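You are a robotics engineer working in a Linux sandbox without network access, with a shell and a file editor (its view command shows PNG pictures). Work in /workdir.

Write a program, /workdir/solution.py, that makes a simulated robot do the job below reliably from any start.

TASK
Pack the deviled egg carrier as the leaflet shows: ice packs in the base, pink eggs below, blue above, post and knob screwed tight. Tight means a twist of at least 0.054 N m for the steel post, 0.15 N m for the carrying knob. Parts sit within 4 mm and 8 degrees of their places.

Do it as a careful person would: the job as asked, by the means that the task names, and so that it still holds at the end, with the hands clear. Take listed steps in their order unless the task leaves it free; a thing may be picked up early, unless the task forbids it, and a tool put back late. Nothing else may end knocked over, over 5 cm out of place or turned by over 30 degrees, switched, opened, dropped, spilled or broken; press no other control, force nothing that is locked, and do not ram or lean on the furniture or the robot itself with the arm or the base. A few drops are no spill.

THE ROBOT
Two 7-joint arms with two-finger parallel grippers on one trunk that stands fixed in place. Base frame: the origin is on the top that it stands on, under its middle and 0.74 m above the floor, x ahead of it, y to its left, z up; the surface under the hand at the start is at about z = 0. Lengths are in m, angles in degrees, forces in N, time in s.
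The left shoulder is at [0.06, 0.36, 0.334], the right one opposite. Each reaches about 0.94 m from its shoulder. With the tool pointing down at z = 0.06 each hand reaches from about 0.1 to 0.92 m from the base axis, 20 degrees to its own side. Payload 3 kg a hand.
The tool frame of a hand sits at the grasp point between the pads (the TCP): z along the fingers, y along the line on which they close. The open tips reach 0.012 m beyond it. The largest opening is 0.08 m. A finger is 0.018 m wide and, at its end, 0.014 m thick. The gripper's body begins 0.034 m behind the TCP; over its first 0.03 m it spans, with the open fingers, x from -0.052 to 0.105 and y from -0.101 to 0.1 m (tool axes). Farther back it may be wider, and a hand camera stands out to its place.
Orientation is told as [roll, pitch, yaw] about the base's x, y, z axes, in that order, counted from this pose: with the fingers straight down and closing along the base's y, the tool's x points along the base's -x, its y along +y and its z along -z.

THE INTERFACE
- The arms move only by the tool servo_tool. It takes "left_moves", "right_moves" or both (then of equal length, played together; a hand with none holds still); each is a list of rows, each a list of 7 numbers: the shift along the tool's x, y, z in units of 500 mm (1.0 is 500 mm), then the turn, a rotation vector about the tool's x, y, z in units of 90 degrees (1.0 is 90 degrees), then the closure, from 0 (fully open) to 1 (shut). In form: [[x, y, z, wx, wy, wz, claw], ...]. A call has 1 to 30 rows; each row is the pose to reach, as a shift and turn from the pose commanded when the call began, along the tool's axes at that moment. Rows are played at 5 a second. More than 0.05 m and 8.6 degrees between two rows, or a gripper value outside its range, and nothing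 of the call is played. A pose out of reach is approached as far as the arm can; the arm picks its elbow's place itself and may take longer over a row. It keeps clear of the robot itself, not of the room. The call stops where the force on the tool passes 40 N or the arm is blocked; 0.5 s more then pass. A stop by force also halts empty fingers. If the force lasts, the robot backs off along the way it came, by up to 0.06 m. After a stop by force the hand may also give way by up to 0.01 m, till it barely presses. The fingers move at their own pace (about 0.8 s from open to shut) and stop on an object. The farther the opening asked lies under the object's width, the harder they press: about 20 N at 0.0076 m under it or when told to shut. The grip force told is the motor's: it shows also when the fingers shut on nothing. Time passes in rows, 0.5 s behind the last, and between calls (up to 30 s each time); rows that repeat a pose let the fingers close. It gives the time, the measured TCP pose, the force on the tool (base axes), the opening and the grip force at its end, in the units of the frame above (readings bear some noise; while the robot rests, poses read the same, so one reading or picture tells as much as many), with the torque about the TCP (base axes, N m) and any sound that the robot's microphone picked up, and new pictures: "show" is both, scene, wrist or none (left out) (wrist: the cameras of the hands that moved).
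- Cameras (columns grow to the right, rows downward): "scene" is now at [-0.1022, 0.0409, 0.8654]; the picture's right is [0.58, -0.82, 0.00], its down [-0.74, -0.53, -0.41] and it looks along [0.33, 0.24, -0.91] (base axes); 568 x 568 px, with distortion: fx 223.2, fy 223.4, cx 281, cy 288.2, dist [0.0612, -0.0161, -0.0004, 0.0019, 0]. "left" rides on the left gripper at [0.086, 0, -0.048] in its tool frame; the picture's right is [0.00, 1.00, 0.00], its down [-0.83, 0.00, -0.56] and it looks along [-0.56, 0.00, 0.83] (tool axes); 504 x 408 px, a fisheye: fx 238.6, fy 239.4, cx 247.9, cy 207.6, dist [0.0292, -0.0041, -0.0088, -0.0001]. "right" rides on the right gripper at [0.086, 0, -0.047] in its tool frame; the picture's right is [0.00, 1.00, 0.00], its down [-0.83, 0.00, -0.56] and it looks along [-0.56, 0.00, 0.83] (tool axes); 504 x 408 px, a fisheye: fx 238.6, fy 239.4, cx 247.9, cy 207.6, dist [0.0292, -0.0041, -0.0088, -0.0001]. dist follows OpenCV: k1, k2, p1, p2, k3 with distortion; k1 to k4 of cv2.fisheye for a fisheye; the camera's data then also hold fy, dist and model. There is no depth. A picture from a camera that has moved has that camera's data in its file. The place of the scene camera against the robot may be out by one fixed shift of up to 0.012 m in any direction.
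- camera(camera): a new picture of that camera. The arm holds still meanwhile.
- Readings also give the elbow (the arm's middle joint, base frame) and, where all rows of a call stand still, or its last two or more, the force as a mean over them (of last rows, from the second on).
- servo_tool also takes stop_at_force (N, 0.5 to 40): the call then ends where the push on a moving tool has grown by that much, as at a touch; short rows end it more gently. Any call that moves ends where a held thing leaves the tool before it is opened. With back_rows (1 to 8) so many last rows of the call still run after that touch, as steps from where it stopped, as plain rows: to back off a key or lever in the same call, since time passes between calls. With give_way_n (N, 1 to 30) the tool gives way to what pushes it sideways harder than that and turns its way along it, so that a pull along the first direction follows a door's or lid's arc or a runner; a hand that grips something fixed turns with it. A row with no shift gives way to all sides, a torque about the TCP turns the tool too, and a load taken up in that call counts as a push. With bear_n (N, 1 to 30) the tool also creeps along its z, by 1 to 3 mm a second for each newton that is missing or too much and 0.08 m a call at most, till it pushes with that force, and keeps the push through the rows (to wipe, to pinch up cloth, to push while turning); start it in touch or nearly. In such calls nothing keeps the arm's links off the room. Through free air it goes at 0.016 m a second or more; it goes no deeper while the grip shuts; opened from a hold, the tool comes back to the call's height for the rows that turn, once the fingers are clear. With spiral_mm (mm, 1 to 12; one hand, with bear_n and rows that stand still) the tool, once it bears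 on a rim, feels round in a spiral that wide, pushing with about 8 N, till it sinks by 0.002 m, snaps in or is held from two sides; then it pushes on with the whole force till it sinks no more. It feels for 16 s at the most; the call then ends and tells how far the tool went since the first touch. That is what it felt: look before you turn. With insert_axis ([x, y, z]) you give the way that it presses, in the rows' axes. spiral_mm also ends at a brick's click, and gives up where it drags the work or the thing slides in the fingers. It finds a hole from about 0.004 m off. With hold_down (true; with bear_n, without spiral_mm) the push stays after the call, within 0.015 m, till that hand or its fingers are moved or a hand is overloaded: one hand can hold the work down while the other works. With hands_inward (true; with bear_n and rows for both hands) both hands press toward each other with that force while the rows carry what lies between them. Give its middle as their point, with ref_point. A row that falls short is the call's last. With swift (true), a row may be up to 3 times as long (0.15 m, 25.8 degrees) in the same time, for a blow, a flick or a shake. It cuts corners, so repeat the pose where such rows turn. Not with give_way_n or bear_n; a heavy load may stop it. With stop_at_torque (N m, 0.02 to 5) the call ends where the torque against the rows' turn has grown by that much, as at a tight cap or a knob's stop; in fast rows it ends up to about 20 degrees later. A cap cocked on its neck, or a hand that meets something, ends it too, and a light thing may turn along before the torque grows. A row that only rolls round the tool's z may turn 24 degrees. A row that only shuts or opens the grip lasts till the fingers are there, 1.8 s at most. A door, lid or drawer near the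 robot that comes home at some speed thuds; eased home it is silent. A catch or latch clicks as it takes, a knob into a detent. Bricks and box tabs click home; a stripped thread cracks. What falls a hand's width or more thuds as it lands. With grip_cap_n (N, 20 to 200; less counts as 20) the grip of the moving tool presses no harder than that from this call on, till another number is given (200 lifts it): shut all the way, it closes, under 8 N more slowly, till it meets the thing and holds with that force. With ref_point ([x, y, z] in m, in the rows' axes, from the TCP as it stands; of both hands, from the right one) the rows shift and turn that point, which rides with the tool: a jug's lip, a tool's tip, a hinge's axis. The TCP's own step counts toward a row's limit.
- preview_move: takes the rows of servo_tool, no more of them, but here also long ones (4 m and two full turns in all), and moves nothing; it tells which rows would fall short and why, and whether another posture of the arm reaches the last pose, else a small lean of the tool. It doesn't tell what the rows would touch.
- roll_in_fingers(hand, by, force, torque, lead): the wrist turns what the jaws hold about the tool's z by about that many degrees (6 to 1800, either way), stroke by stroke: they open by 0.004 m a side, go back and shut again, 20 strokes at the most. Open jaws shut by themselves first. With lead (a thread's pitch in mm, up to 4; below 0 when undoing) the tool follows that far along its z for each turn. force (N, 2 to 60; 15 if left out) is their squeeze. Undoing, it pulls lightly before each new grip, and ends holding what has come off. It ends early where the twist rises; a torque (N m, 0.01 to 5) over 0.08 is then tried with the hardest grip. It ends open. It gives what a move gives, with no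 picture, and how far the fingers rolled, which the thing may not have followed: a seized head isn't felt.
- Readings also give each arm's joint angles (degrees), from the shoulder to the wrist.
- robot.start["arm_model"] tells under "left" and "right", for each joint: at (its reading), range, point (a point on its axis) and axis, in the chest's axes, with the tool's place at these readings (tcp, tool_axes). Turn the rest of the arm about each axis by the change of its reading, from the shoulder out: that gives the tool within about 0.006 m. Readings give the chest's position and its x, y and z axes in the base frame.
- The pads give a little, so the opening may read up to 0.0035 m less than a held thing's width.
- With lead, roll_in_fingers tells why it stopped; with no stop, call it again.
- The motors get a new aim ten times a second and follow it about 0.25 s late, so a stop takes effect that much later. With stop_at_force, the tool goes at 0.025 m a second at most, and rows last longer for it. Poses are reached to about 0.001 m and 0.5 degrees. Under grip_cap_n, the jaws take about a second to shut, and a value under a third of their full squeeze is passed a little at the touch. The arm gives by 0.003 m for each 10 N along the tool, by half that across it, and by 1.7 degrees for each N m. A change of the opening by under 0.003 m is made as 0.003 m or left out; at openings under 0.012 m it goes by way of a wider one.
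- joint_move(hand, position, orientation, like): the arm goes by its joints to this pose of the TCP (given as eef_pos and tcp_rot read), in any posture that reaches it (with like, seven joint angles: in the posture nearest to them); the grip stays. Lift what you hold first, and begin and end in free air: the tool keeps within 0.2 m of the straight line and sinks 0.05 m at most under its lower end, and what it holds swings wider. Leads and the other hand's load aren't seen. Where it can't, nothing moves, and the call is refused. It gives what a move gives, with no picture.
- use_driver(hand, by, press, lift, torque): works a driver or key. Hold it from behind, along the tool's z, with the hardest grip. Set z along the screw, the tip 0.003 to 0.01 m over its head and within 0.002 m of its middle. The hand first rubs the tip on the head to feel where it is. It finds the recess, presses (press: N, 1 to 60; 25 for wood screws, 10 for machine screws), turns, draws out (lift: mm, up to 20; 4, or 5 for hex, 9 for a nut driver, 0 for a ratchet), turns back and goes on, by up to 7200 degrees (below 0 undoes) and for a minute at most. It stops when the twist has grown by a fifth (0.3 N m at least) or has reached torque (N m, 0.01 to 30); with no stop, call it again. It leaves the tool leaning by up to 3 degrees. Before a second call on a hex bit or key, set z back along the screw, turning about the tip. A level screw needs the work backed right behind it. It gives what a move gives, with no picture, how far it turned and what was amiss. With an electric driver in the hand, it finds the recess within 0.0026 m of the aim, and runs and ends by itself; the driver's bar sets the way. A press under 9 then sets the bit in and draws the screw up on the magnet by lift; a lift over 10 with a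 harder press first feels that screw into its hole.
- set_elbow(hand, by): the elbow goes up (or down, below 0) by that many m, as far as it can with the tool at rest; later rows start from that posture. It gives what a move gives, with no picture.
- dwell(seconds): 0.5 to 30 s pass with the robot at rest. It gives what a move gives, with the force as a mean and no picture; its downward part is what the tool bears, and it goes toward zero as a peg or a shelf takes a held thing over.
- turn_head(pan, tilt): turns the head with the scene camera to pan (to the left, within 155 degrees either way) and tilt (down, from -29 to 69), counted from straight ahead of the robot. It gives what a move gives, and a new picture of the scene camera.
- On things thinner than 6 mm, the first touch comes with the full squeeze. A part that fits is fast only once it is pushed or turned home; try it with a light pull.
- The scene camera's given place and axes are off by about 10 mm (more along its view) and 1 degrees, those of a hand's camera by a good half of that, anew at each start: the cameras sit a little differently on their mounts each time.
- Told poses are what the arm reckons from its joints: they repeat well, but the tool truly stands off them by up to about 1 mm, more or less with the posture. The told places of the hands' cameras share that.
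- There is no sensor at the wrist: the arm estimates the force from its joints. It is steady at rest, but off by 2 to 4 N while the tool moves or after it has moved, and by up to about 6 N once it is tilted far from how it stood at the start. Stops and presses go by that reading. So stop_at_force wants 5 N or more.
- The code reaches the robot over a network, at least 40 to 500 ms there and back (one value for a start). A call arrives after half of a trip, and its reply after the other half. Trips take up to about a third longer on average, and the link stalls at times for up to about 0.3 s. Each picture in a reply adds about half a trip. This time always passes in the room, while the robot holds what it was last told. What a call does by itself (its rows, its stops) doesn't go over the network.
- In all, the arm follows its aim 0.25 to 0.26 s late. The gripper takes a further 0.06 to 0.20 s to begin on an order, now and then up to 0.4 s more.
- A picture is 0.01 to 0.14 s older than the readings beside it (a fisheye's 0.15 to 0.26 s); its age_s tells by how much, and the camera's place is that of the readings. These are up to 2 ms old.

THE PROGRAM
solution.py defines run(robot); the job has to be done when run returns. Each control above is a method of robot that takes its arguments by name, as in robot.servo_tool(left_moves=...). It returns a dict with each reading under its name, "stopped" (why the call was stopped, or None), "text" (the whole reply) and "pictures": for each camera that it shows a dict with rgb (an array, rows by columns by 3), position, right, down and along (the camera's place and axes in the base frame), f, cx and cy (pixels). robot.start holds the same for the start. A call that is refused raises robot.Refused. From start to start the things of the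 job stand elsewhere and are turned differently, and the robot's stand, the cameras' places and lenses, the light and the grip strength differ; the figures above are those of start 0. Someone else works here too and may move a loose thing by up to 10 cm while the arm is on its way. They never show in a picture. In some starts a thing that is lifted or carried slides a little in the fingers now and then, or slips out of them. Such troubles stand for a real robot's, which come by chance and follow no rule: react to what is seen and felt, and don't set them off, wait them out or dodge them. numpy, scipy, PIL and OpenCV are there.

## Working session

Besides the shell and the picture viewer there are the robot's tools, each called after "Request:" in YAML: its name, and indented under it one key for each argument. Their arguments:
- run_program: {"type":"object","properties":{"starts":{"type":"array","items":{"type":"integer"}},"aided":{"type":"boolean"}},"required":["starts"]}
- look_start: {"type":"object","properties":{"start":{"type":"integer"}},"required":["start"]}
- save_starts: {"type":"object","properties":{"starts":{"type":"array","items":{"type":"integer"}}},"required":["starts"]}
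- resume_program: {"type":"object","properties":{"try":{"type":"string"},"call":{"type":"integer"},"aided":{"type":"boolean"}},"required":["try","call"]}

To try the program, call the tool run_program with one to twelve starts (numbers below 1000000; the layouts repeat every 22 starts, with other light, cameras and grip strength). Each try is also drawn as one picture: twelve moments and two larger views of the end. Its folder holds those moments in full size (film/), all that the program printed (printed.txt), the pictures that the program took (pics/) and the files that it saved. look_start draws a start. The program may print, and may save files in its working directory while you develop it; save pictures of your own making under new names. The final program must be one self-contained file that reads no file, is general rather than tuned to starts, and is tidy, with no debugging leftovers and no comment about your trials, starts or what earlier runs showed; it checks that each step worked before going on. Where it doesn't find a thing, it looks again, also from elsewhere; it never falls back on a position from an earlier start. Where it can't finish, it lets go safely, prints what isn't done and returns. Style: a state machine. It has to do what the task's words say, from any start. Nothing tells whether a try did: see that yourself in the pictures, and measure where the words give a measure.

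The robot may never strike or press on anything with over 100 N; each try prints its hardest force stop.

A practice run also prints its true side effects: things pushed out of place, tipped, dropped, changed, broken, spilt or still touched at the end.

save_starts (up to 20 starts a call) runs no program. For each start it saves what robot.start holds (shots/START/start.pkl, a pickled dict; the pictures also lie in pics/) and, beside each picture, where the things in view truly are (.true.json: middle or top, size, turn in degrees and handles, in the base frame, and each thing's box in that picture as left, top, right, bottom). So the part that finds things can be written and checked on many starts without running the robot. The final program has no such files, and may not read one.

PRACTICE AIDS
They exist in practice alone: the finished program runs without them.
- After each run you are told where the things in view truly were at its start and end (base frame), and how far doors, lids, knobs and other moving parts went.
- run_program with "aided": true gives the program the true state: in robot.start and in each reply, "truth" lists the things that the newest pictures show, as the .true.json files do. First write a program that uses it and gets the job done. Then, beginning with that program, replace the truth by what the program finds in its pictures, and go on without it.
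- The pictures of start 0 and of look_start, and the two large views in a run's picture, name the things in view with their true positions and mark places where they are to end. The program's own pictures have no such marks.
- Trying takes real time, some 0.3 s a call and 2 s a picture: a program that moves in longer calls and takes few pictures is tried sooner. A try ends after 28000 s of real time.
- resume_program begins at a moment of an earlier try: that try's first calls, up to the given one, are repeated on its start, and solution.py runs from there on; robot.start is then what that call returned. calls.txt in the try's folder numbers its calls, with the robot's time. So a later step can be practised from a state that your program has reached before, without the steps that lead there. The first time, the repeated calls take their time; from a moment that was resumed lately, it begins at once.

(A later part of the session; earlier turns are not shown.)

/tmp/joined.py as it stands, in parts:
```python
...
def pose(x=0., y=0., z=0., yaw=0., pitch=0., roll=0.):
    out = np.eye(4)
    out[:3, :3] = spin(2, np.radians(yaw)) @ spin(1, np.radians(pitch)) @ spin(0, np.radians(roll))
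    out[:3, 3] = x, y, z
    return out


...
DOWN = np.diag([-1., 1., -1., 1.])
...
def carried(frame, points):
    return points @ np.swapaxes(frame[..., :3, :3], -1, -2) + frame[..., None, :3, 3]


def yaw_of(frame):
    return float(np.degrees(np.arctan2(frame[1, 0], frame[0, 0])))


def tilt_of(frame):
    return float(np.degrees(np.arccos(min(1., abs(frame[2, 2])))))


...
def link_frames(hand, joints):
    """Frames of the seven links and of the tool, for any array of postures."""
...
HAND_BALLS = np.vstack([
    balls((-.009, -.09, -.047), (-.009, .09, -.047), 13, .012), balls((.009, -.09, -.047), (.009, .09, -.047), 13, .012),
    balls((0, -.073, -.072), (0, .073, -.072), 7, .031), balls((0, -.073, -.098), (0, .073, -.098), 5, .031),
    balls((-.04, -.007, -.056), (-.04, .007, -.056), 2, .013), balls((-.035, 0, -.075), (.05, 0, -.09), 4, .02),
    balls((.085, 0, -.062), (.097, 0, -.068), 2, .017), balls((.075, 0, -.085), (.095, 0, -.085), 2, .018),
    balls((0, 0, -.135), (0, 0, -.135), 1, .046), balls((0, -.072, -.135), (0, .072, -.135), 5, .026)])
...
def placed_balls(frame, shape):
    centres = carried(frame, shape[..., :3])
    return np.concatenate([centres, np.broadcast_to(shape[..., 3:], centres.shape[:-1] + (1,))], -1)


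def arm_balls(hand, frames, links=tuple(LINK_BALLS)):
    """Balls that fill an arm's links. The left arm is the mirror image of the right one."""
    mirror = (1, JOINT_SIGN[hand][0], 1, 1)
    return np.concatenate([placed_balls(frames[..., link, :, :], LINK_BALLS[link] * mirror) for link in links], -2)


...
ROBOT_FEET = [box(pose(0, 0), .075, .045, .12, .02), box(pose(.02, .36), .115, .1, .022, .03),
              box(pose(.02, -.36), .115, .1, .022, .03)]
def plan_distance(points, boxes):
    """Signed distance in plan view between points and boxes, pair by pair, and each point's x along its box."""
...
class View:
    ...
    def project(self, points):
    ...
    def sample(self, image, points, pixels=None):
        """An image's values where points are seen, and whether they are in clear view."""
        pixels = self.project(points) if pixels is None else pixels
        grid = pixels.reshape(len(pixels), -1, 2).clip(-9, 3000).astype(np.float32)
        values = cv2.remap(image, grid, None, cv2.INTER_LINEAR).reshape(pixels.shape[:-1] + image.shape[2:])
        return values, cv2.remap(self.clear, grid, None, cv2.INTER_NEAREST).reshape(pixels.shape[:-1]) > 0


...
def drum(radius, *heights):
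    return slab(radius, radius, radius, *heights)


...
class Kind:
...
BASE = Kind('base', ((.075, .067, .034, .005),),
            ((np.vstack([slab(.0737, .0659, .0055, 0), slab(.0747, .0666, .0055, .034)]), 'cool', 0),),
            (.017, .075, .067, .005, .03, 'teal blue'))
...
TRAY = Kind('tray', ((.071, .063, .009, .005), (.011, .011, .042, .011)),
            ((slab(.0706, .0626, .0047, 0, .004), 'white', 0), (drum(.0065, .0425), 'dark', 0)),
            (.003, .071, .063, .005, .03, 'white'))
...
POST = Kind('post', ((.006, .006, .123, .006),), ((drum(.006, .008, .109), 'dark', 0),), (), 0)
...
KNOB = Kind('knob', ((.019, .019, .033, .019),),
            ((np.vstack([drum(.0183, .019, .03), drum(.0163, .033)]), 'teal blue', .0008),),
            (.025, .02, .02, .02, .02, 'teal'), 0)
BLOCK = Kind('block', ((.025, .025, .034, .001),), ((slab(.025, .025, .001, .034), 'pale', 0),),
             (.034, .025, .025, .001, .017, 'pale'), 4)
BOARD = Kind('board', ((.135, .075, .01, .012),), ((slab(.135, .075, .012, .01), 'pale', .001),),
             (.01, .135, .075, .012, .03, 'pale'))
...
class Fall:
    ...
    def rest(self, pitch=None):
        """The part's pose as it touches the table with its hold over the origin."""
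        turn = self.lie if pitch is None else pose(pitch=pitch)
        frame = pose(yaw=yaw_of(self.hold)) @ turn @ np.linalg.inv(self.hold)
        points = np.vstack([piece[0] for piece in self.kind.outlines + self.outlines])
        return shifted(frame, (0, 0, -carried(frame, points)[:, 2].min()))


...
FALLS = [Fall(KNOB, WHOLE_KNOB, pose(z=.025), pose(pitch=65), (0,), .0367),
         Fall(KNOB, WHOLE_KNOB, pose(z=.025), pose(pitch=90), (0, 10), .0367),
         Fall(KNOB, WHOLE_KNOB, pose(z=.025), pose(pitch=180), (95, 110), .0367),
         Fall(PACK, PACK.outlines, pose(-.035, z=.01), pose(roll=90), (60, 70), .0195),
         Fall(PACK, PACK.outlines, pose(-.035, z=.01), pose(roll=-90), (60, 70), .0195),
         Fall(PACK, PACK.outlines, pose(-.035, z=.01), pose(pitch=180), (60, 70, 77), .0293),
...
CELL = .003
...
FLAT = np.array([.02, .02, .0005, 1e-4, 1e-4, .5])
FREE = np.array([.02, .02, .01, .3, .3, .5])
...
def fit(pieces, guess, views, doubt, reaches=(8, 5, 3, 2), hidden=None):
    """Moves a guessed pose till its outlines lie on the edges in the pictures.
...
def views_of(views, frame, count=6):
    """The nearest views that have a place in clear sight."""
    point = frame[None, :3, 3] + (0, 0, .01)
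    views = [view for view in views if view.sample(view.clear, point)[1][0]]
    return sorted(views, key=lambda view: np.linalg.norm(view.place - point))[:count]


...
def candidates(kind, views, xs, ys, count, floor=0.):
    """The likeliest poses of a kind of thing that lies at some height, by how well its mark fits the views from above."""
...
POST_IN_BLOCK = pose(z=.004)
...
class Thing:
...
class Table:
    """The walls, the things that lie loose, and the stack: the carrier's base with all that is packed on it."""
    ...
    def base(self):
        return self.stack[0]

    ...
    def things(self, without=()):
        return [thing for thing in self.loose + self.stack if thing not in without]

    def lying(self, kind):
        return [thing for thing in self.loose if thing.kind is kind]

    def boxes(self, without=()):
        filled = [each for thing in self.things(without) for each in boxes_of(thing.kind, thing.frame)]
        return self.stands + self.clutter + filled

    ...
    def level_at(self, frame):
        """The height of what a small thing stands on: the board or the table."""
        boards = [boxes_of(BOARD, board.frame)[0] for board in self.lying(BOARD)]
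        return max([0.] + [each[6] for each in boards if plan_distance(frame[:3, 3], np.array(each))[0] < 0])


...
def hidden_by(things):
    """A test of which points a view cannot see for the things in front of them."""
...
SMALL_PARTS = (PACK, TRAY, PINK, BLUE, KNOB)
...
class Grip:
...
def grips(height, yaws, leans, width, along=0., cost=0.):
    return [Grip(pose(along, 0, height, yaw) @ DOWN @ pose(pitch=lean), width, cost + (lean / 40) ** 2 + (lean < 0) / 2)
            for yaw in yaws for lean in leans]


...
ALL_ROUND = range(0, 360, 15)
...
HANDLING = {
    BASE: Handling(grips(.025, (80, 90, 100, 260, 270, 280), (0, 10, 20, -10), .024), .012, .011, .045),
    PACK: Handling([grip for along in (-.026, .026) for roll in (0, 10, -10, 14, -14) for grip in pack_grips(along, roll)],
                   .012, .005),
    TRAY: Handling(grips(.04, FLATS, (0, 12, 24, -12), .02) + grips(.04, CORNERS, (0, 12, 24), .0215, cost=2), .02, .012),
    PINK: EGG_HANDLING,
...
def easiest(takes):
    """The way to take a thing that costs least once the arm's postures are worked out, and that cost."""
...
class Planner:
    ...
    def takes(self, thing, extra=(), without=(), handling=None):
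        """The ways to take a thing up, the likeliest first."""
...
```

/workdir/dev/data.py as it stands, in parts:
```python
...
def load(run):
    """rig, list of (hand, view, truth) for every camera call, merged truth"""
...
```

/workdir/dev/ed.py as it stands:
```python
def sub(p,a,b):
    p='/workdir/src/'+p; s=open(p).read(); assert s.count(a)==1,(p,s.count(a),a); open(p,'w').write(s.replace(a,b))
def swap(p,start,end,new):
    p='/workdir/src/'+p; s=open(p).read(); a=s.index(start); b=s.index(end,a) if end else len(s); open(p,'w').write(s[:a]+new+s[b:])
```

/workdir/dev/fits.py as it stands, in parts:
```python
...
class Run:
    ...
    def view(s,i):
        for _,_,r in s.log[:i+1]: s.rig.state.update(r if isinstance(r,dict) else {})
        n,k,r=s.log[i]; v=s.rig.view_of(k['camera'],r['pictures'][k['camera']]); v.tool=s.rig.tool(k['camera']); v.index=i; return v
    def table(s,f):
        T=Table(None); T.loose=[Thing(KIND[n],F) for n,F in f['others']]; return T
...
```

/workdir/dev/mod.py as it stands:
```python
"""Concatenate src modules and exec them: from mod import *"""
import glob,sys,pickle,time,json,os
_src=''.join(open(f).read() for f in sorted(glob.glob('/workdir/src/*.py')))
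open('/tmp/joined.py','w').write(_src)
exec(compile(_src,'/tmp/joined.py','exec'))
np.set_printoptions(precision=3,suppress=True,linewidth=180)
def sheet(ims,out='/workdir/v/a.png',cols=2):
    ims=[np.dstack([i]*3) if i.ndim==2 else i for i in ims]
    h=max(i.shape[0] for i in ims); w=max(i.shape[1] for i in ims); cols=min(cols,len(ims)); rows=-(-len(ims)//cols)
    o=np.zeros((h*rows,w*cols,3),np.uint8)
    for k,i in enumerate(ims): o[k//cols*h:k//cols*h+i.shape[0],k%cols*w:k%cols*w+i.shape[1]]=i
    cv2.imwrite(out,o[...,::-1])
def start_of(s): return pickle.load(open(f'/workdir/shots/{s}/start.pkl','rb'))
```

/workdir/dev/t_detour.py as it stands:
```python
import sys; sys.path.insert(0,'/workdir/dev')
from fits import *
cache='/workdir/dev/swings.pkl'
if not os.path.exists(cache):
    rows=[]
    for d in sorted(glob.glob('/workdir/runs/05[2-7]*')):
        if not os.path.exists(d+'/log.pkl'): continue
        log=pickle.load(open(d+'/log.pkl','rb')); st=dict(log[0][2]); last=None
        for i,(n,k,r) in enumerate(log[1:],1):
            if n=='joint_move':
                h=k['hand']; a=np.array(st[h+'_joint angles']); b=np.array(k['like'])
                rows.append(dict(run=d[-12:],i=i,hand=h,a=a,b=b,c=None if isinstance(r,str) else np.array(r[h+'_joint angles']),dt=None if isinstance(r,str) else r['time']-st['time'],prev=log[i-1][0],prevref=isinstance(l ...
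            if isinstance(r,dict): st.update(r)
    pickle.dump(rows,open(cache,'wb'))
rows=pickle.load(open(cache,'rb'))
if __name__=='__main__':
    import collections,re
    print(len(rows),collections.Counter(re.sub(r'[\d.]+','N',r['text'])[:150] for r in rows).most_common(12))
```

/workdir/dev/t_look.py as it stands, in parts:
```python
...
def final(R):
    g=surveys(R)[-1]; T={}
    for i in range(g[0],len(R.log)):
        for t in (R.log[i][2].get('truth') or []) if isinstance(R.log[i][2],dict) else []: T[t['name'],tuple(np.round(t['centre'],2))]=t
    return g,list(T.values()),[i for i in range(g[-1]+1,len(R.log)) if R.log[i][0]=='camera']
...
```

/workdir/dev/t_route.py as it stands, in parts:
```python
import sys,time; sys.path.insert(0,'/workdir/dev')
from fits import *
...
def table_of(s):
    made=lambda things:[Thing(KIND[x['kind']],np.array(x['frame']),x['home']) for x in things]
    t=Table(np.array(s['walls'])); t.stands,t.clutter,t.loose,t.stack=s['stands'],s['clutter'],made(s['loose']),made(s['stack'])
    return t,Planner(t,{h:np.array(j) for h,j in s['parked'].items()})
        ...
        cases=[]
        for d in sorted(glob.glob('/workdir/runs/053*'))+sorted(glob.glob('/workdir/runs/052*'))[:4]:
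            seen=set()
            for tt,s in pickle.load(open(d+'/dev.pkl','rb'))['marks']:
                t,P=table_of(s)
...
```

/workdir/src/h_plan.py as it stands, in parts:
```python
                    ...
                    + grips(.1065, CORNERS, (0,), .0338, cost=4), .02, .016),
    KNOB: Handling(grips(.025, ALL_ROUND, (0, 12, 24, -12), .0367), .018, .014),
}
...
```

```bash
cd /workdir && cat > dev/t_detour3.py <<'EOF'
from t_detour import *
def wrist(hand,J):
    F=link_frames(hand,J); A=arm_balls(hand,F,(4,))[:,None]; B=placed_balls(F[:,7],HAND_BALLS)[:,:,None]
    return (np.linalg.norm(A[...,:3]-B[...,:3],axis=-1)-A[...,3]-B[...,3]).min((1,2))
out=[]
for r in rows:
    J=np.linspace(r['a'],r['b'],21); g=wrist(r['hand'],J); k=g.argmin(); D=np.abs(r['a']-r['b']).max()
    kind='REF' if r['c'] is None else 'STOP' if 'force on the tool' in r['text'] else ''
    slow=r['dt']-D/60 if r['dt'] and r['prev']=='joint_move' else np.nan
    off=np.abs(r['c']-r['b']).max() if r['c'] is not None else np.nan
    out.append((g[k],kind,slow,off,r['run'],r['i'],r['hand'],J[k].round().tolist(),k,round(D)))
out.sort(key=lambda o:o[0])
for o in out[:70]: print('%.3f %4s %.1f %.0f'%o[:4],*o[4:])
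print([ (round(o[0],3),o[1]) for o in out if o[1]])
print(np.percentile([o[0] for o in out],(1,3,10,50)))
EOF
cd dev; python3 t_detour3.py; python3 calls.py 054_start6 106 110 | cut -c1-200
```

```text
-0.005      nan 3 s/055_start5 95 left [-4.0, 56.0, 60.0, 132.0, 8.0, -14.0, -77.0] 11 27
-0.005      nan 1 053_start706 463 left [-3.0, -26.0, -13.0, 159.0, -8.0, 46.0, -77.0] 4 36
-0.005      1.2 0 s/054_start0 31 right [15.0, 36.0, 64.0, 118.0, -33.0, 51.0, -77.0] 0 49
-0.005      nan 1 /055_start11 105 right [47.0, -45.0, 3.0, 164.0, -14.0, 69.0, -77.0] 10 92
-0.005      1.4 0 s/055_start5 470 right [57.0, 7.0, -3.0, 130.0, -5.0, 22.0, -77.0] 20 19
-0.005      nan 1 052_start613 72 left [-6.0, 11.0, -5.0, 158.0, -7.0, 0.0, -77.0] 10 9
-0.005      nan 0 053_start809 197 right [58.0, 40.0, 2.0, 100.0, -2.0, 40.0, -77.0] 14 5
-0.005      1.0 0 s/055_start5 160 left [35.0, -50.0, 32.0, 161.0, -6.0, 70.0, -77.0] 1 9
-0.005      1.9 1 s/055_start5 471 right [56.0, 7.0, -3.0, 130.0, -5.0, 22.0, -77.0] 0 39
-0.005      nan 2 053_start756 72 right [54.0, 34.0, -0.0, 119.0, -4.0, 18.0, -77.0] 12 2
-0.005      1.3 0 /054_start10 35 right [40.0, 28.0, 35.0, 97.0, -18.0, 60.0, -77.0] 0 26
-0.005      nan 0 052_start499 410 left [-12.0, -7.0, -10.0, 162.0, -40.0, 24.0, -77.0] 6 10
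-0.005      nan 2 /055_start14 236 left [-30.0, 35.0, -7.0, 123.0, -3.0, -1.0, -77.0] 0 61
-0.005      1.2 0 s/055_start5 520 right [63.0, 25.0, -9.0, 132.0, -2.0, 0.0, -77.0] 2 13
-0.005      0.9 1 s/055_start5 428 left [35.0, -50.0, 32.0, 161.0, -6.0, 70.0, -77.0] 1 9
-0.005      nan 0 052_start613 571 left [-2.0, -24.0, -10.0, 158.0, -5.0, 46.0, -77.0] 3 41
-0.005      nan 1 053_start809 12 left [11.0, -71.0, 55.0, 162.0, 22.0, 88.0, -77.0] 1 58
-0.005      0.9 1 053_start706 37 right [55.0, 21.0, 12.0, 115.0, -6.0, 45.0, -77.0] 3 11
-0.005      nan 1 052_start586 426 left [-26.0, -44.0, 11.0, 160.0, 0.0, 61.0, -77.0] 19 60
-0.005      nan 2 s/054_start4 31 right [61.0, 19.0, 10.0, 108.0, -5.0, 53.0, -77.0] 11 180
-0.005      1.2 2 s/055_start5 96 left [2.0, 26.0, 43.0, 140.0, 17.0, 5.0, -77.0] 13 27
-0.005      1.2 1 053_start660 34 right [58.0, 8.0, 17.0, 117.0, -0.0, 56.0, -77.0] 5 27
-0.005      0.9 0 053_start683 480 left [35.0, -50.0, 33.0, 161.0, -5.0, 70.0, -77.0] 2 9
-0.005      1.0 0 s/055_start5 294 left [35.0, -50.0, 32.0, 161.0, -6.0, 70.0, -77.0] 2 9
-0.005      2.1 2 /057_start16 102 right [31.0, 11.0, 2.0, 104.0, -11.0, 94.0, -77.0] 14 43
-0.005      nan 2 s/055_start5 230 right [57.0, 37.0, -4.0, 114.0, -2.0, 16.0, -77.0] 3 52
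-0.005      nan 2 s/057_start5 43 left [22.0, 8.0, 0.0, 142.0, -19.0, 53.0, -77.0] 12 150
-0.005      nan 2 052_start613 7 left [-29.0, -13.0, -9.0, 141.0, -17.0, 55.0, -77.0] 4 87
-0.005      1.5 1 s/057_start5 93 left [-44.0, 10.0, 49.0, 158.0, 19.0, 7.0, -77.0] 16 59
-0.005      1.0 1 052_start641 478 left [3.0, -32.0, -12.0, 169.0, -33.0, 43.0, -77.0] 4 20
-0.005      1.1 0 /055_start14 221 left [-37.0, 41.0, 1.0, 90.0, 0.0, 64.0, -77.0] 19 33
-0.005      0.9 0 s/055_start5 583 left [36.0, -51.0, 31.0, 162.0, -6.0, 70.0, -77.0] 4 10
-0.005      1.8 2 s/055_start2 36 right [58.0, 28.0, 12.0, 105.0, -7.0, 48.0, -77.0] 18 22
-0.005      nan 1 s/054_start6 125 right [47.0, -45.0, 4.0, 164.0, -14.0, 69.0, -77.0] 10 92
-0.005      nan 1 052_start586 252 right [47.0, -45.0, 3.0, 164.0, -14.0, 69.0, -77.0] 10 92
-0.005      nan 2 052_start549 169 right [47.0, -45.0, 4.0, 164.0, -14.0, 69.0, -77.0] 10 92
-0.005      nan 1 s/057_start6 28 right [23.0, 29.0, 50.0, 101.0, -25.0, 61.0, -77.0] 20 77
-0.005      nan 1 s/056_start5 250 right [47.0, -45.0, 3.0, 164.0, -14.0, 69.0, -77.0] 10 92
-0.005      nan 1 s/056_start6 120 right [47.0, -45.0, 4.0, 164.0, -14.0, 69.0, -77.0] 10 92
-0.005      nan 1 052_start613 223 right [47.0, -45.0, 4.0, 164.0, -14.0, 69.0, -77.0] 10 92
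-0.005      nan 1 053_start660 420 left [-23.0, -16.0, -2.0, 157.0, 20.0, 41.0, -77.0] 5 136
-0.005      nan 4 s/056_start1 124 right [42.0, -7.0, -16.0, 146.0, -17.0, 40.0, -77.0] 4 72
-0.005      nan 1 /057_start14 114 right [47.0, -45.0, 3.0, 164.0, -14.0, 69.0, -77.0] 10 92
-0.005      nan 4 053_start756 459 left [37.0, -9.0, -2.0, 161.0, -1.0, 28.0, -77.0] 10 68
-0.005      nan 1 /057_start16 56 left [-66.0, 12.0, -5.0, 144.0, 31.0, 63.0, -77.0] 10 148
-0.005      1.3 2 s/056_start1 134 right [83.0, 8.0, -28.0, 148.0, -75.0, 48.0, -77.0] 19 63
-0.005      nan 2 /057_start16 97 right [59.0, 43.0, 2.0, 80.0, -4.0, 86.0, -77.0] 17 63
-0.005      0.9 0 s/056_start1 152 left [35.0, -50.0, 32.0, 162.0, -6.0, 69.0, -77.0] 2 9
-0.005      1.4 0 052_start613 31 right [37.0, 18.0, 42.0, 109.0, -16.0, 62.0, -77.0] 14 104
-0.005      nan 1 /054_start16 30 right [39.0, 28.0, 36.0, 106.0, -20.0, 52.0, -77.0] 8 18
-0.005      nan 3 053_start783 371 left [-2.0, -32.0, 49.0, 168.0, 40.0, 40.0, -77.0] 1 107
-0.005      nan 10 052_start522 351 left [-38.0, -13.0, -1.0, 165.0, -1.0, 33.0, -77.0] 6 116
-0.005      1.0 1 s/057_start6 32 right [39.0, 49.0, 51.0, 75.0, -37.0, 73.0, -77.0] 13 30
-0.005      nan 2 052_start557 167 right [-4.0, -10.0, -1.0, 116.0, -0.0, 74.0, -77.0] 8 141
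-0.005      nan 0 052_start586 340 left [-27.0, -24.0, -1.0, 167.0, 17.0, 38.0, -77.0] 12 77
-0.005      1.0 2 /055_start11 36 right [62.0, 23.0, 7.0, 105.0, -3.0, 52.0, -77.0] 8 24
-0.005      2.2 0 /057_start14 163 left [-94.0, 10.0, 5.0, 143.0, 64.0, 47.0, -77.0] 13 219
-0.005      1.5 1 052_start641 194 left [-29.0, -23.0, 24.0, 144.0, 23.0, 64.0, -77.0] 3 103
-0.005      1.0 0 s/056_start5 155 left [35.0, -50.0, 32.0, 161.0, -6.0, 70.0, -77.0] 1 9
-0.005      nan 4 053_start706 476 left [-8.0, -11.0, -8.0, 163.0, -3.0, 28.0, -77.0] 11 67
-0.005      nan 1 052_start499 283 left [-30.0, -18.0, -1.0, 161.0, -1.0, 36.0, -77.0] 20 10
-0.005      nan 1 052_start557 72 right [47.0, -45.0, 3.0, 164.0, -14.0, 69.0, -77.0] 10 92
-0.005      nan 2 s/054_start4 105 left [58.0, 23.0, -52.0, 160.0, -4.0, -7.0, -77.0] 12 20
-0.005      nan 1 s/055_start5 393 right [47.0, -45.0, 4.0, 164.0, -14.0, 69.0, -77.0] 10 92
-0.005      nan 1 053_start731 143 right [47.0, -44.0, 4.0, 164.0, -14.0, 69.0, -77.0] 10 92
-0.005      nan 1 s/055_start5 541 right [47.0, -45.0, 4.0, 164.0, -14.0, 69.0, -77.0] 10 92
-0.005      nan 2 s/055_start5 269 right [58.0, 22.0, -8.0, 132.0, -2.0, 8.0, -77.0] 17 46
-0.005      nan 1 052_start586 187 left [-67.0, 15.0, -3.0, 151.0, 3.0, 14.0, -77.0] 0 48
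-0.005      nan 1 053_start832 117 right [47.0, -45.0, 4.0, 164.0, -14.0, 69.0, -77.0] 10 92
-0.005      nan 1 s/057_start5 144 right [47.0, -45.0, 4.0, 164.0, -14.0, 69.0, -77.0] 10 92
[(np.float64(-0.005), 'REF'), (np.float64(-0.005), 'REF'), (np.float64(-0.005), 'REF'), (np.float64(-0.005), 'REF'), (np.float64(-0.005), 'REF'), (np.float64(-0.005), 'REF'), (np.float64(-0.005), 'STOP'), (np.float64(-0.004), 'REF'), (np.float64(-0.004), 'REF'), (np.float64(-0.004), 'REF'), (np.float64(-0.004), 'REF'), (np.float64(-0.004), 'REF'), (np.float64(-0.004), 'REF'), (np.float64(-0.004), 'REF'), (np.float64(-0.003), 'REF'), (np.float64(-0.002), 'REF'), (np.float64(0.007), 'STOP'), (np.float64(0.009), 'REF'), (np.float64(0.009), 'REF'), (np.float64(0.01), 'REF'), (np.float64(0.01), 'REF'), (np.float64(0.013), 'REF'), (np.float64(0.015), 'REF'), (np.float64(0.016), 'REF'), (np.float64(0.016), 'REF'), (np.float64(0.016), 'REF')]
[-0.005 -0.005 -0.005  0.008]
106 175 joint l  p [420.4, 546.8, 96.4] [0.0, -0.1, -82.2] F [1.8, 0.2, -2.0] w41.2 g0.0  
107 cam
108 176 joint l  p [427.3, 547.2, 71.9] [0.3, 0.0, -82.3] F [0.2, -0.2, 4.5] w40.9 g0.1 stopped (left hand): the force on the tool passed its limit at 40 N (t 
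109 181 joint l  p [126.5, 815.8, 313.7] [-0.3, 31.9, 138.1] F [0.7, 1.2, -0.8] w37.8 g0.0  
110 cam
```

```bash
cd /workdir && cat > dev/t_right4.py <<'EOF'
import sys,time; sys.path.insert(0,'/workdir/dev')
from t_route import *
dice=np.random.default_rng(1); res={}
def extra(fall,rolls,yaws):
    return [Grip(fall.ground @ pose(yaw=yaw) @ pose(roll=roll) @ pose(pitch=lean) @ pose(yaw=half) @ DOWN @ pose(z=-.003), fall.width, 0) for lean in (-40,-20,0,20,40) for half in (0,180) for roll in rolls for yaw in yaws]
for d in sorted(glob.glob('/workdir/runs/053*')):
    marks=pickle.load(open(d+'/dev.pkl','rb'))['marks']
    for n,which in ((5,6),(6,6),(7,6),(11,7),(12,7),(13,7),(15,0),(15,1),(15,0),(15,1)):
        S=[s for _,s in marks if len(s['stack'])==n]
        if not S: continue
        t,P=table_of(S[0]); fall=FALLS[which]; kind=fall.kind
        if not t.lying(kind): continue
        x=t.lying(kind)[0]; src=x.frame[:3,3].copy(); others=np.array(ROBOT_FEET+t.boxes([x]+t.lying(BOARD)))
        for _ in range(200):
            p=src+dice.uniform(.1,.9)*(t.base.frame[:3,3]-src)+dice.normal(0,.03,3); G=pose(*p[:2],0,dice.uniform(0,360)); G[2,3]=t.level_at(G); F=G@fall.rest()
            pts=carried(F,np.vstack([o[0] for o in fall.outlines]))
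            if plan_distance(pts[:,None],others)[0].min()>.003: break
        x.frame=F; small=[o for o in t.loose if o.kind in SMALL_PARTS and o is not x]
        ok=lambda H=None: easiest(P.takes(x,without=small,handling=H))[0] is not None
        H=lambda r,y:replace(HANDLING[kind],grips=extra(fall,r,y))
        row=[ok()]; row+=[row[0] or ok(H(r,y)) for r,y in (((-15,15),(0,)),((-25,25),(0,)),((0,),(-20,20)),((0,),(-40,40)),((0,),(90,)),((-15,0,15),(-20,0,20)))]
        x.frame=G; row.append(ok())
        res.setdefault(kind.name[-4:],[]).append(row)
for k,v in res.items(): print(k,len(v),np.mean(v,0).round(2))
EOF
python3 dev/t_right4.py
```

```text
 egg 48 [0.77 0.77 0.77 0.81 0.81 0.85 0.81 0.98]
knob 32 [0.78 0.78 0.78 0.81 0.81 0.81 0.84 0.81]
```

```bash
cd /workdir && cat > dev/t_right5.py <<'EOF'
import sys,time; sys.path.insert(0,'/workdir/dev')
from t_route import *
dice=np.random.default_rng(1); res=[]
for d in sorted(glob.glob('/workdir/runs/053*')):
    marks=pickle.load(open(d+'/dev.pkl','rb'))['marks']
    for n in (15,)*6:
        S=[s for _,s in marks if len(s['stack'])==n]
        t,P=table_of(S[0]); kind=KNOB
        x=t.lying(kind)[0]; src=x.frame[:3,3].copy(); others=np.array(ROBOT_FEET+t.boxes([x]+t.lying(BOARD)))
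        for _ in range(200):
            p=src+dice.uniform(.1,.9)*(t.base.frame[:3,3]-src)+dice.normal(0,.03,3); G=pose(*p[:2],0,dice.uniform(0,360))
            if (gap:=plan_distance(G[:3,3],others)[0].min()-.018)>.003: break
        x.frame=G
        ok=lambda H=None: easiest(P.takes(x,handling=H))[0] is not None
        a=ok(); b=a or ok(replace(HANDLING[KNOB],grips=grips(.025,ALL_ROUND,(38,52),.0367))); res.append((a,b))
        if not a: print(G[:2,3].round(3),round(gap,3),b)
print(np.mean(res,0))
EOF
python3 dev/t_right5.py
```

```text
[0.325 0.355] 0.006 True
[0.313 0.045] 0.01 True
[0.258 0.068] 0.013 True
[ 0.103 -0.009] 0.01 True
[0.265 0.073] 0.005 True
[0.422 0.063] 0.006 False
[ 0.378 -0.001] 0.019 True
[0.135 0.021] 0.024 False
[ 0.103 -0.007] 0.01 False
[0.812 0.938]
```

```bash
cd /workdir && python3 - <<'EOF'
import sys; sys.path.insert(0,'/workdir/dev')
from ed import *
sub('h_plan.py','grips(.025, ALL_ROUND, (0, 12, 24, -12), .0367)','grips(.025, ALL_ROUND, (0, 12, 24, 38, 52, -12), .0367)')
EOF
./build.sh; cat dev/t_look.py | head -30; python3 - <<'EOF'
import sys; sys.path.insert(0,'/workdir/dev')
from t_look import *
rows=[]
for d in sorted(glob.glob('/workdir/runs/054*')):
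    R=Run(os.path.basename(d)); g,T,close=final(R)
    t=[t for t in T if 'post' in t['name']]
    if not t: continue
    t=t[0]; print(d[-7:],t)
    c=np.array(t['centre']); V=views_of([R.view(i) for i in g],pose(*c),3)+views_of([R.view(i) for i in close],pose(*c),2); ims=[]
    for v in V[:5]:
        p=v.project(c); s=v.focal[0]*.085/np.linalg.norm(v.place-c); k=150/s
        ims.append(cv2.warpAffine(v.rgb,np.array([[k,0,150-k*p[0]],[0,k,150-k*p[1]]]),(300,300),flags=cv2.INTER_CUBIC))
    rows.append(np.hstack(ims+[ims[0]*0]*(5-len(ims))))
cv2.imwrite('/workdir/v/a.png',np.vstack(rows[:6])[...,::-1])
EOF
```

```text
2581 solution.py
import sys; sys.path.insert(0,'/workdir/dev')
from fits import *
def crop(v,c,half=.075,size=250):
    uv=v.project(np.array(c)[None])[0]; r=half*v.focal[0]/np.linalg.norm(v.place-c); s=size/2/r
    im=cv2.warpAffine(v.rgb,np.array([[s,0,size/2-uv[0]*s],[0,s,size/2-uv[1]*s]]),(size,size),flags=cv2.INTER_CUBIC)
    return np.uint8(255*(im/max(np.percentile(im,99),1)).clip(0,1)**.85)
def final(R):
    g=surveys(R)[-1]; T={}
    for i in range(g[0],len(R.log)):
        for t in (R.log[i][2].get('truth') or []) if isinstance(R.log[i][2],dict) else []: T[t['name'],tuple(np.round(t['centre'],2))]=t
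    return g,list(T.values()),[i for i in range(g[-1]+1,len(R.log)) if R.log[i][0]=='camera']
if __name__=='__main__':
    ims=[]
    for d in sorted(glob.glob('/workdir/runs/054*')):
        R=Run(os.path.basename(d)); g,T,close=final(R); V=[R.view(i) for i in g+close]
        for t in T:
            if sys.argv[1] in t['name'] and (t['tilt']>45 or 'post' in t['name']):
                print(d[-7:],t)
                for v in views_of(V,pose(*t['centre']),int(sys.argv[3])): ims.append(crop(v,t['centre'],float(sys.argv[2])))
    sheet(ims,cols=6)
_start0 {'name': 'steel post', 'centre': [0.322, 0.287, 0.006], 'size': [0.012, 0.012, 0.123], 'yaw': 3.0, 'tilt': 90, 'foot_top_z': [-0.002, 0.014]}
_start1 {'name': 'steel post', 'centre': [0.253, -0.076, 0.016], 'size': [0.012, 0.012, 0.123], 'yaw': -158.0, 'tilt': 90, 'foot_top_z': [0.007, 0.024]}
start10 {'name': 'steel post', 'centre': [0.288, 0.185, 0.008], 'size': [0.012, 0.012, 0.123], 'yaw': 60.0, 'tilt': 88, 'foot_top_z': [-0.001, 0.017]}
start15 {'name': 'steel post', 'centre': [0.356, 0.34, 0.006], 'size': [0.012, 0.012, 0.123], 'yaw': 160.0, 'tilt': 90, 'foot_top_z': [-0.001, 0.014]}
start16 {'name': 'steel post', 'centre': [0.32, 0.212, 0.062], 'size': [0.012, 0.012, 0.123], 'yaw': -58.0, 'tilt': 0, 'foot_top_z': [0.0, 0.123]}
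_start4 {'name': 'steel post', 'centre': [0.29, 0.157, 0.013], 'size': [0.012, 0.012, 0.123], 'yaw': -65.0, 'tilt': 83, 'foot_top_z': [-0.002, 0.027]}
_start6 {'name': 'steel post', 'centre': [0.328, 0.3, 0.006], 'size': [0.012, 0.012, 0.123], 'yaw': 164.0, 'tilt': 90, 'foot_top_z': [-0.002, 0.014]}
_start9 {'name': 'steel post', 'centre': [0.336, -0.138, 0.008], 'size': [0.012, 0.012, 0.123], 'yaw': 132.0, 'tilt': 88, 'foot_top_z': [0.0, 0.017]}
```

View /workdir/v/a.png

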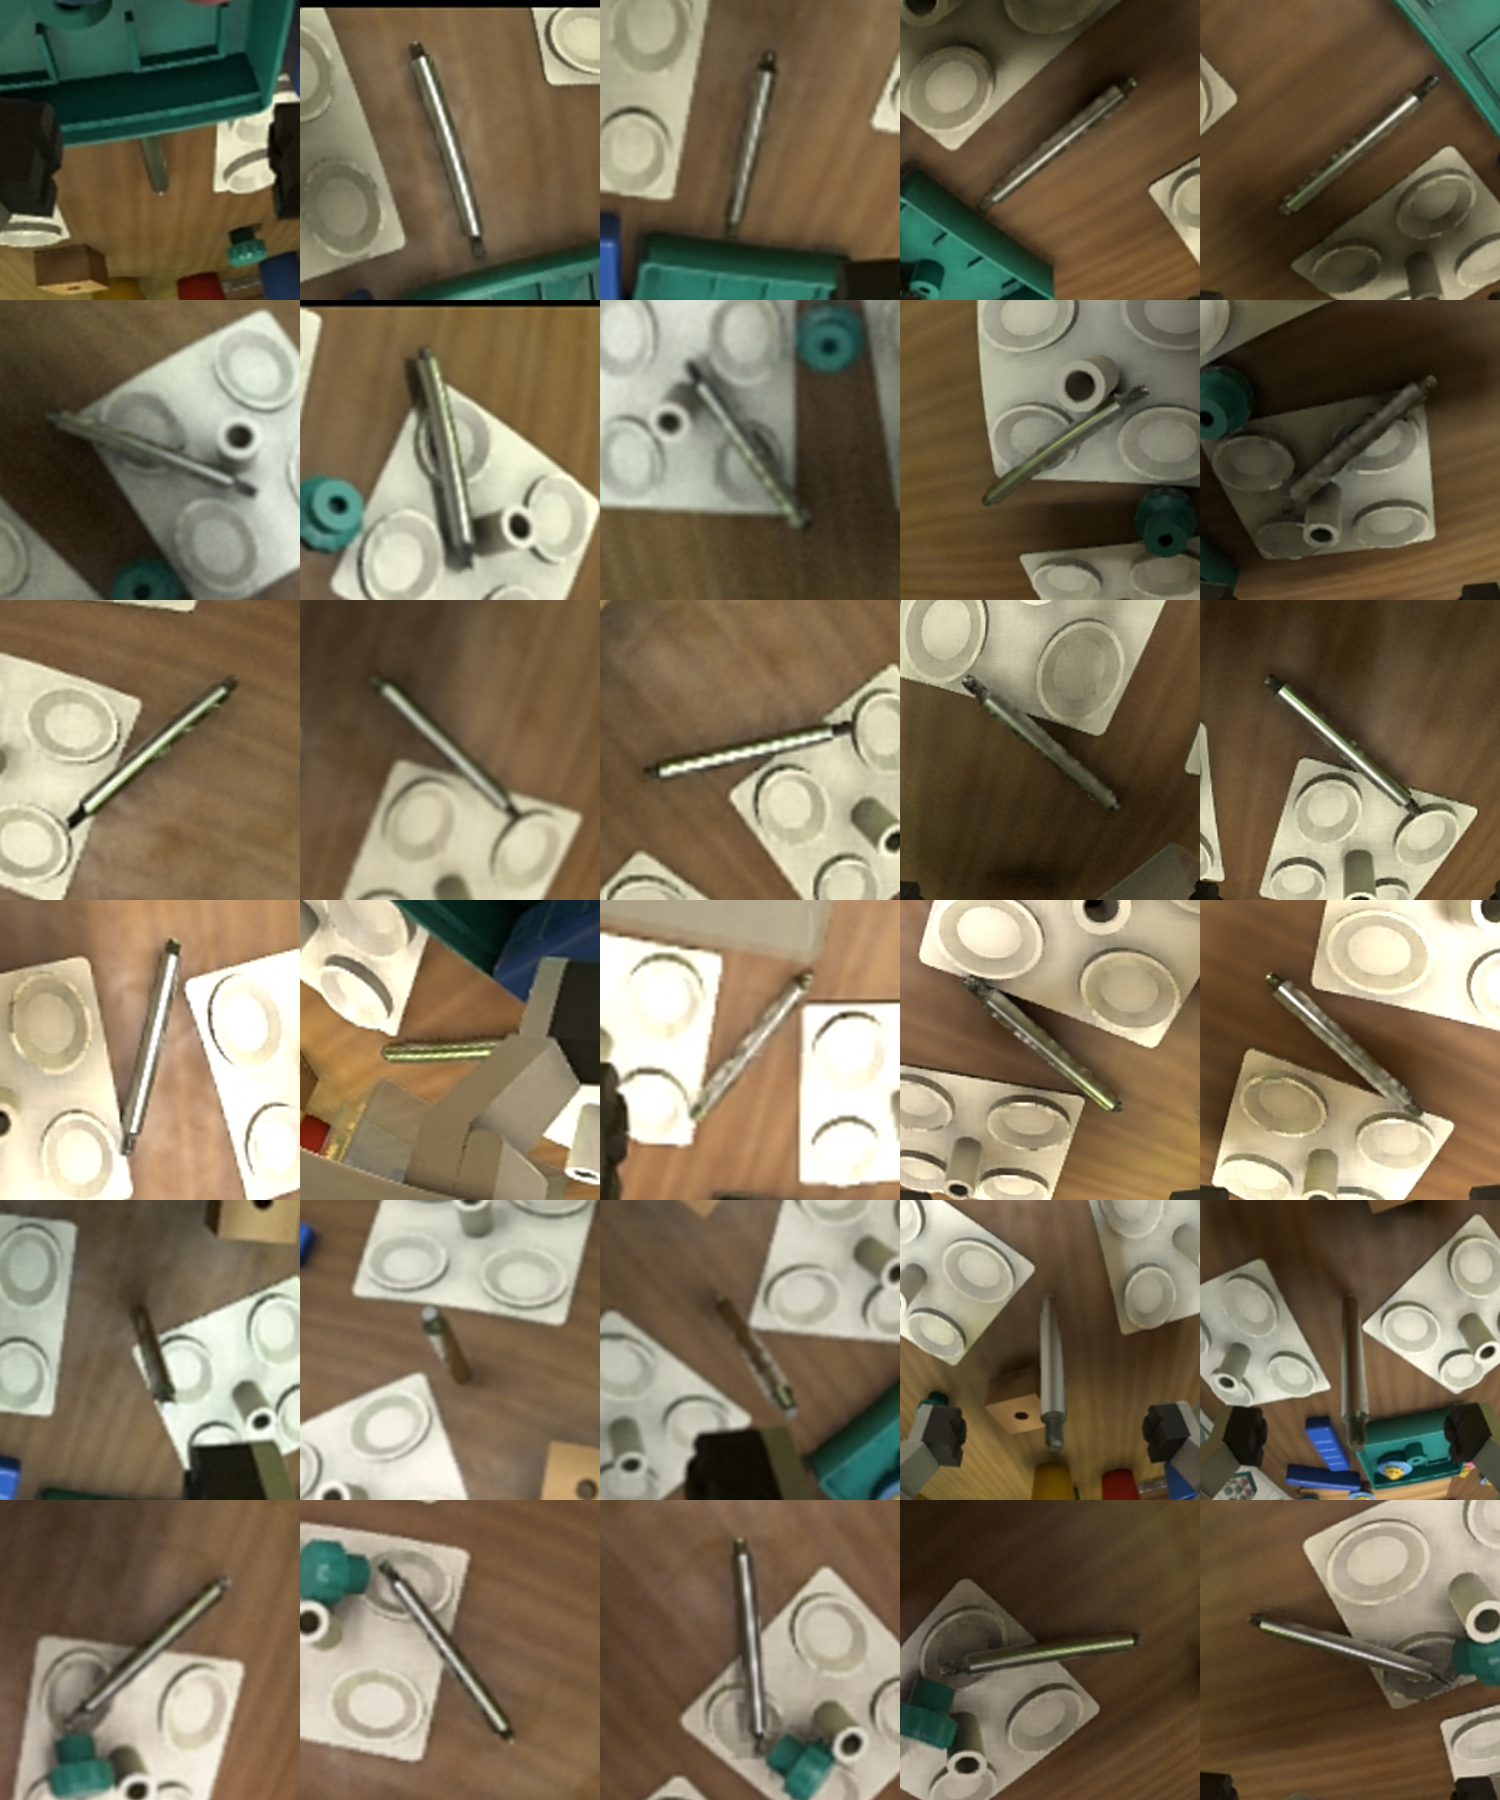

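```bash
cd /workdir && cat > dev/t_rod.py <<'EOF'
import sys,time; sys.path.insert(0,'/workdir/dev')
from t_look import *
LIE=pose(-.0615,0,.006,pitch=90)
PIECES=((drum(.006,.008,.109),'cool',0),(drum(.004,0,.123),'cool',0))
ROD=Kind('rod',((.0615,.006,.012,.003),),((carried(LIE,drum(.006,.008,.115)),'cool',0),(carried(LIE,drum(.004,0,.123)),'cool',0)),(.006,.058,.007,.003,.02,'cool'))
ims=[]
for d in sorted(glob.glob('/workdir/runs/054*')):
    R=Run(os.path.basename(d)); g,T,close=final(R); V=[R.view(i) for i in g]; C=[R.view(i) for i in close]
    t=[t for t in T if 'post' in t['name']][0]
    loose,base,walls,stands,clutter=pickle.load(open(d+'/table.pkl','rb'))
    tb=Table(walls); tb.stands=stands; tb.loose=[Thing(KIND[k],f) for k,f in loose if k!='post']; tb.stack=[Thing(BASE,base)]
    xs, ys = np.arange(-.05, walls[0], CELL), np.arange(-.55, walls[1], CELL); taken=np.array(ROBOT_FEET+tb.boxes(tb.lying(TRAY)))
    blk=[fit(POST.outlines,b.frame@POST_IN_BLOCK,views_of(V,b.frame),FLAT/10,hidden=hidden_by(tb.things()))[1] for b in tb.lying(BLOCK)]
    print(d[-7:],t['centre'],t['yaw'],t['tilt'],'block',np.round(blk,2))
    for guess,score in candidates(ROD,V,xs,ys,9):
        if plan_distance(guess[:3,3],taken)[0].min()<.004: continue
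        F,a,n=fit(ROD.outlines,guess,views_of(V,guess),FREE*(1,1,.5,.001,.2,1),(7,5,3,2,2))
        e=(F@(0,0,.006,1))[:3]-t['centre']; s=f'    score {score:.2f} agree {a:.2f} err {(e*1000).round()} yaw {yaw_of(F):.0f}'
        if np.linalg.norm(e)<.03:
            W=views_of(V+C,F,4); F,a,n=fit(ROD.outlines,F,W,FREE*(1,1,.5,.001,.2,1),(5,3,2,2)); e=np.linalg.inv(F)@(*t['centre'],1)-(0,0,.006,1)
            prof=[]
            for v in W:
                x=np.arange(-.07,.0701,.001); P=np.stack([np.stack([x,np.full_like(x,y),np.full_like(x,.006)],1) for y in np.arange(-.012,.0121,.001)])
                ims.append(cv2.resize(v.sample(v.rgb,carried(F,P))[0],None,fx=3,fy=3,interpolation=cv2.INTER_CUBIC))
            s+=f' close {a:.2f} {(e[:3]*1000).round(1)} tilt {tilt_of(F):.1f}'
        print(s)
im=np.vstack([np.hstack(ims[i:i+4]) for i in range(0,len(ims),4)]); cv2.imwrite('/workdir/v/a.png',np.uint8(255*(im/255)**.7)[...,::-1])
EOF
python3 dev/t_rod.py
```

```text
_start0 [0.322, 0.287, 0.006] 3.0 90 block [0.19]
    score 0.48 agree 0.49 err [104. -87.  -4.] yaw 2
    score 0.47 agree 0.50 err [-74. -90.  -3.] yaw 86
_start1 [0.253, -0.076, 0.016] -158.0 90 block [0.21]
    score 0.50 agree 0.23 err [ 421. -339.  -10.] yaw 90
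    score 0.47 agree 0.35 err [141.  74. -13.] yaw -1
    score 0.47 agree 0.49 err [197.  17. -13.] yaw 89
start10 [0.288, 0.185, 0.008] 60.0 88 block [0.25]
    score 0.48 agree 0.51 err [195. 100.  -6.] yaw 97
start15 [0.356, 0.34, 0.006] 160.0 90 block [0.23]
    score 0.50 agree 0.51 err [82. 83. -3.] yaw 2
    score 0.47 agree 0.44 err [-85. -43.  -1.] yaw 13
    score 0.45 agree 0.51 err [-159.   17.   -5.] yaw 103
start16 [0.32, 0.212, 0.062] -58.0 0 block [0.22]
    score 0.46 agree 0.51 err [115. -35. -61.] yaw 6
_start4 [0.29, 0.157, 0.013] -65.0 83 block [0.15]
    score 0.51 agree 0.52 err [144.  43. -10.] yaw -0
    score 0.48 agree 0.54 err [-17. 138. -10.] yaw 6
    score 0.48 agree 0.52 err [203. 100. -11.] yaw 90
_start6 [0.328, 0.3, 0.006] 164.0 90 block [0.21]
    score 0.47 agree 0.48 err [ 68. 111.  -3.] yaw 17
    score 0.46 agree 0.50 err [-100.  -17.   -3.] yaw -4
_start9 [0.336, -0.138, 0.008] 132.0 88 block [0.16]
    score 0.51 agree 0.60 err [-132.   35.   -5.] yaw 1
    score 0.50 agree 0.46 err [ 65. 139.  -6.] yaw 168
    score 0.49 agree 0.51 err [109.  72.  -6.] yaw 78Traceback (most recent call last):
  File "/workdir/dev/t_rod.py", line 27, in <module>
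    im=np.vstack([np.hstack(ims[i:i+4]) for i in range(0,len(ims),4)]); cv2.imwrite('/workdir/v/a.png',np.uint8(255*(im/255)**.7)[...,::-1])
    return _nx.concatenate(arrs, 0, dtype=dtype, casting=casting)
           ~~~~~~~~~~~~~~~^^^^^^^^^^^^^^^^^^^^^^^^^^^^^^^^^^^^^^^
ValueError: need at least one array to concatenate
```

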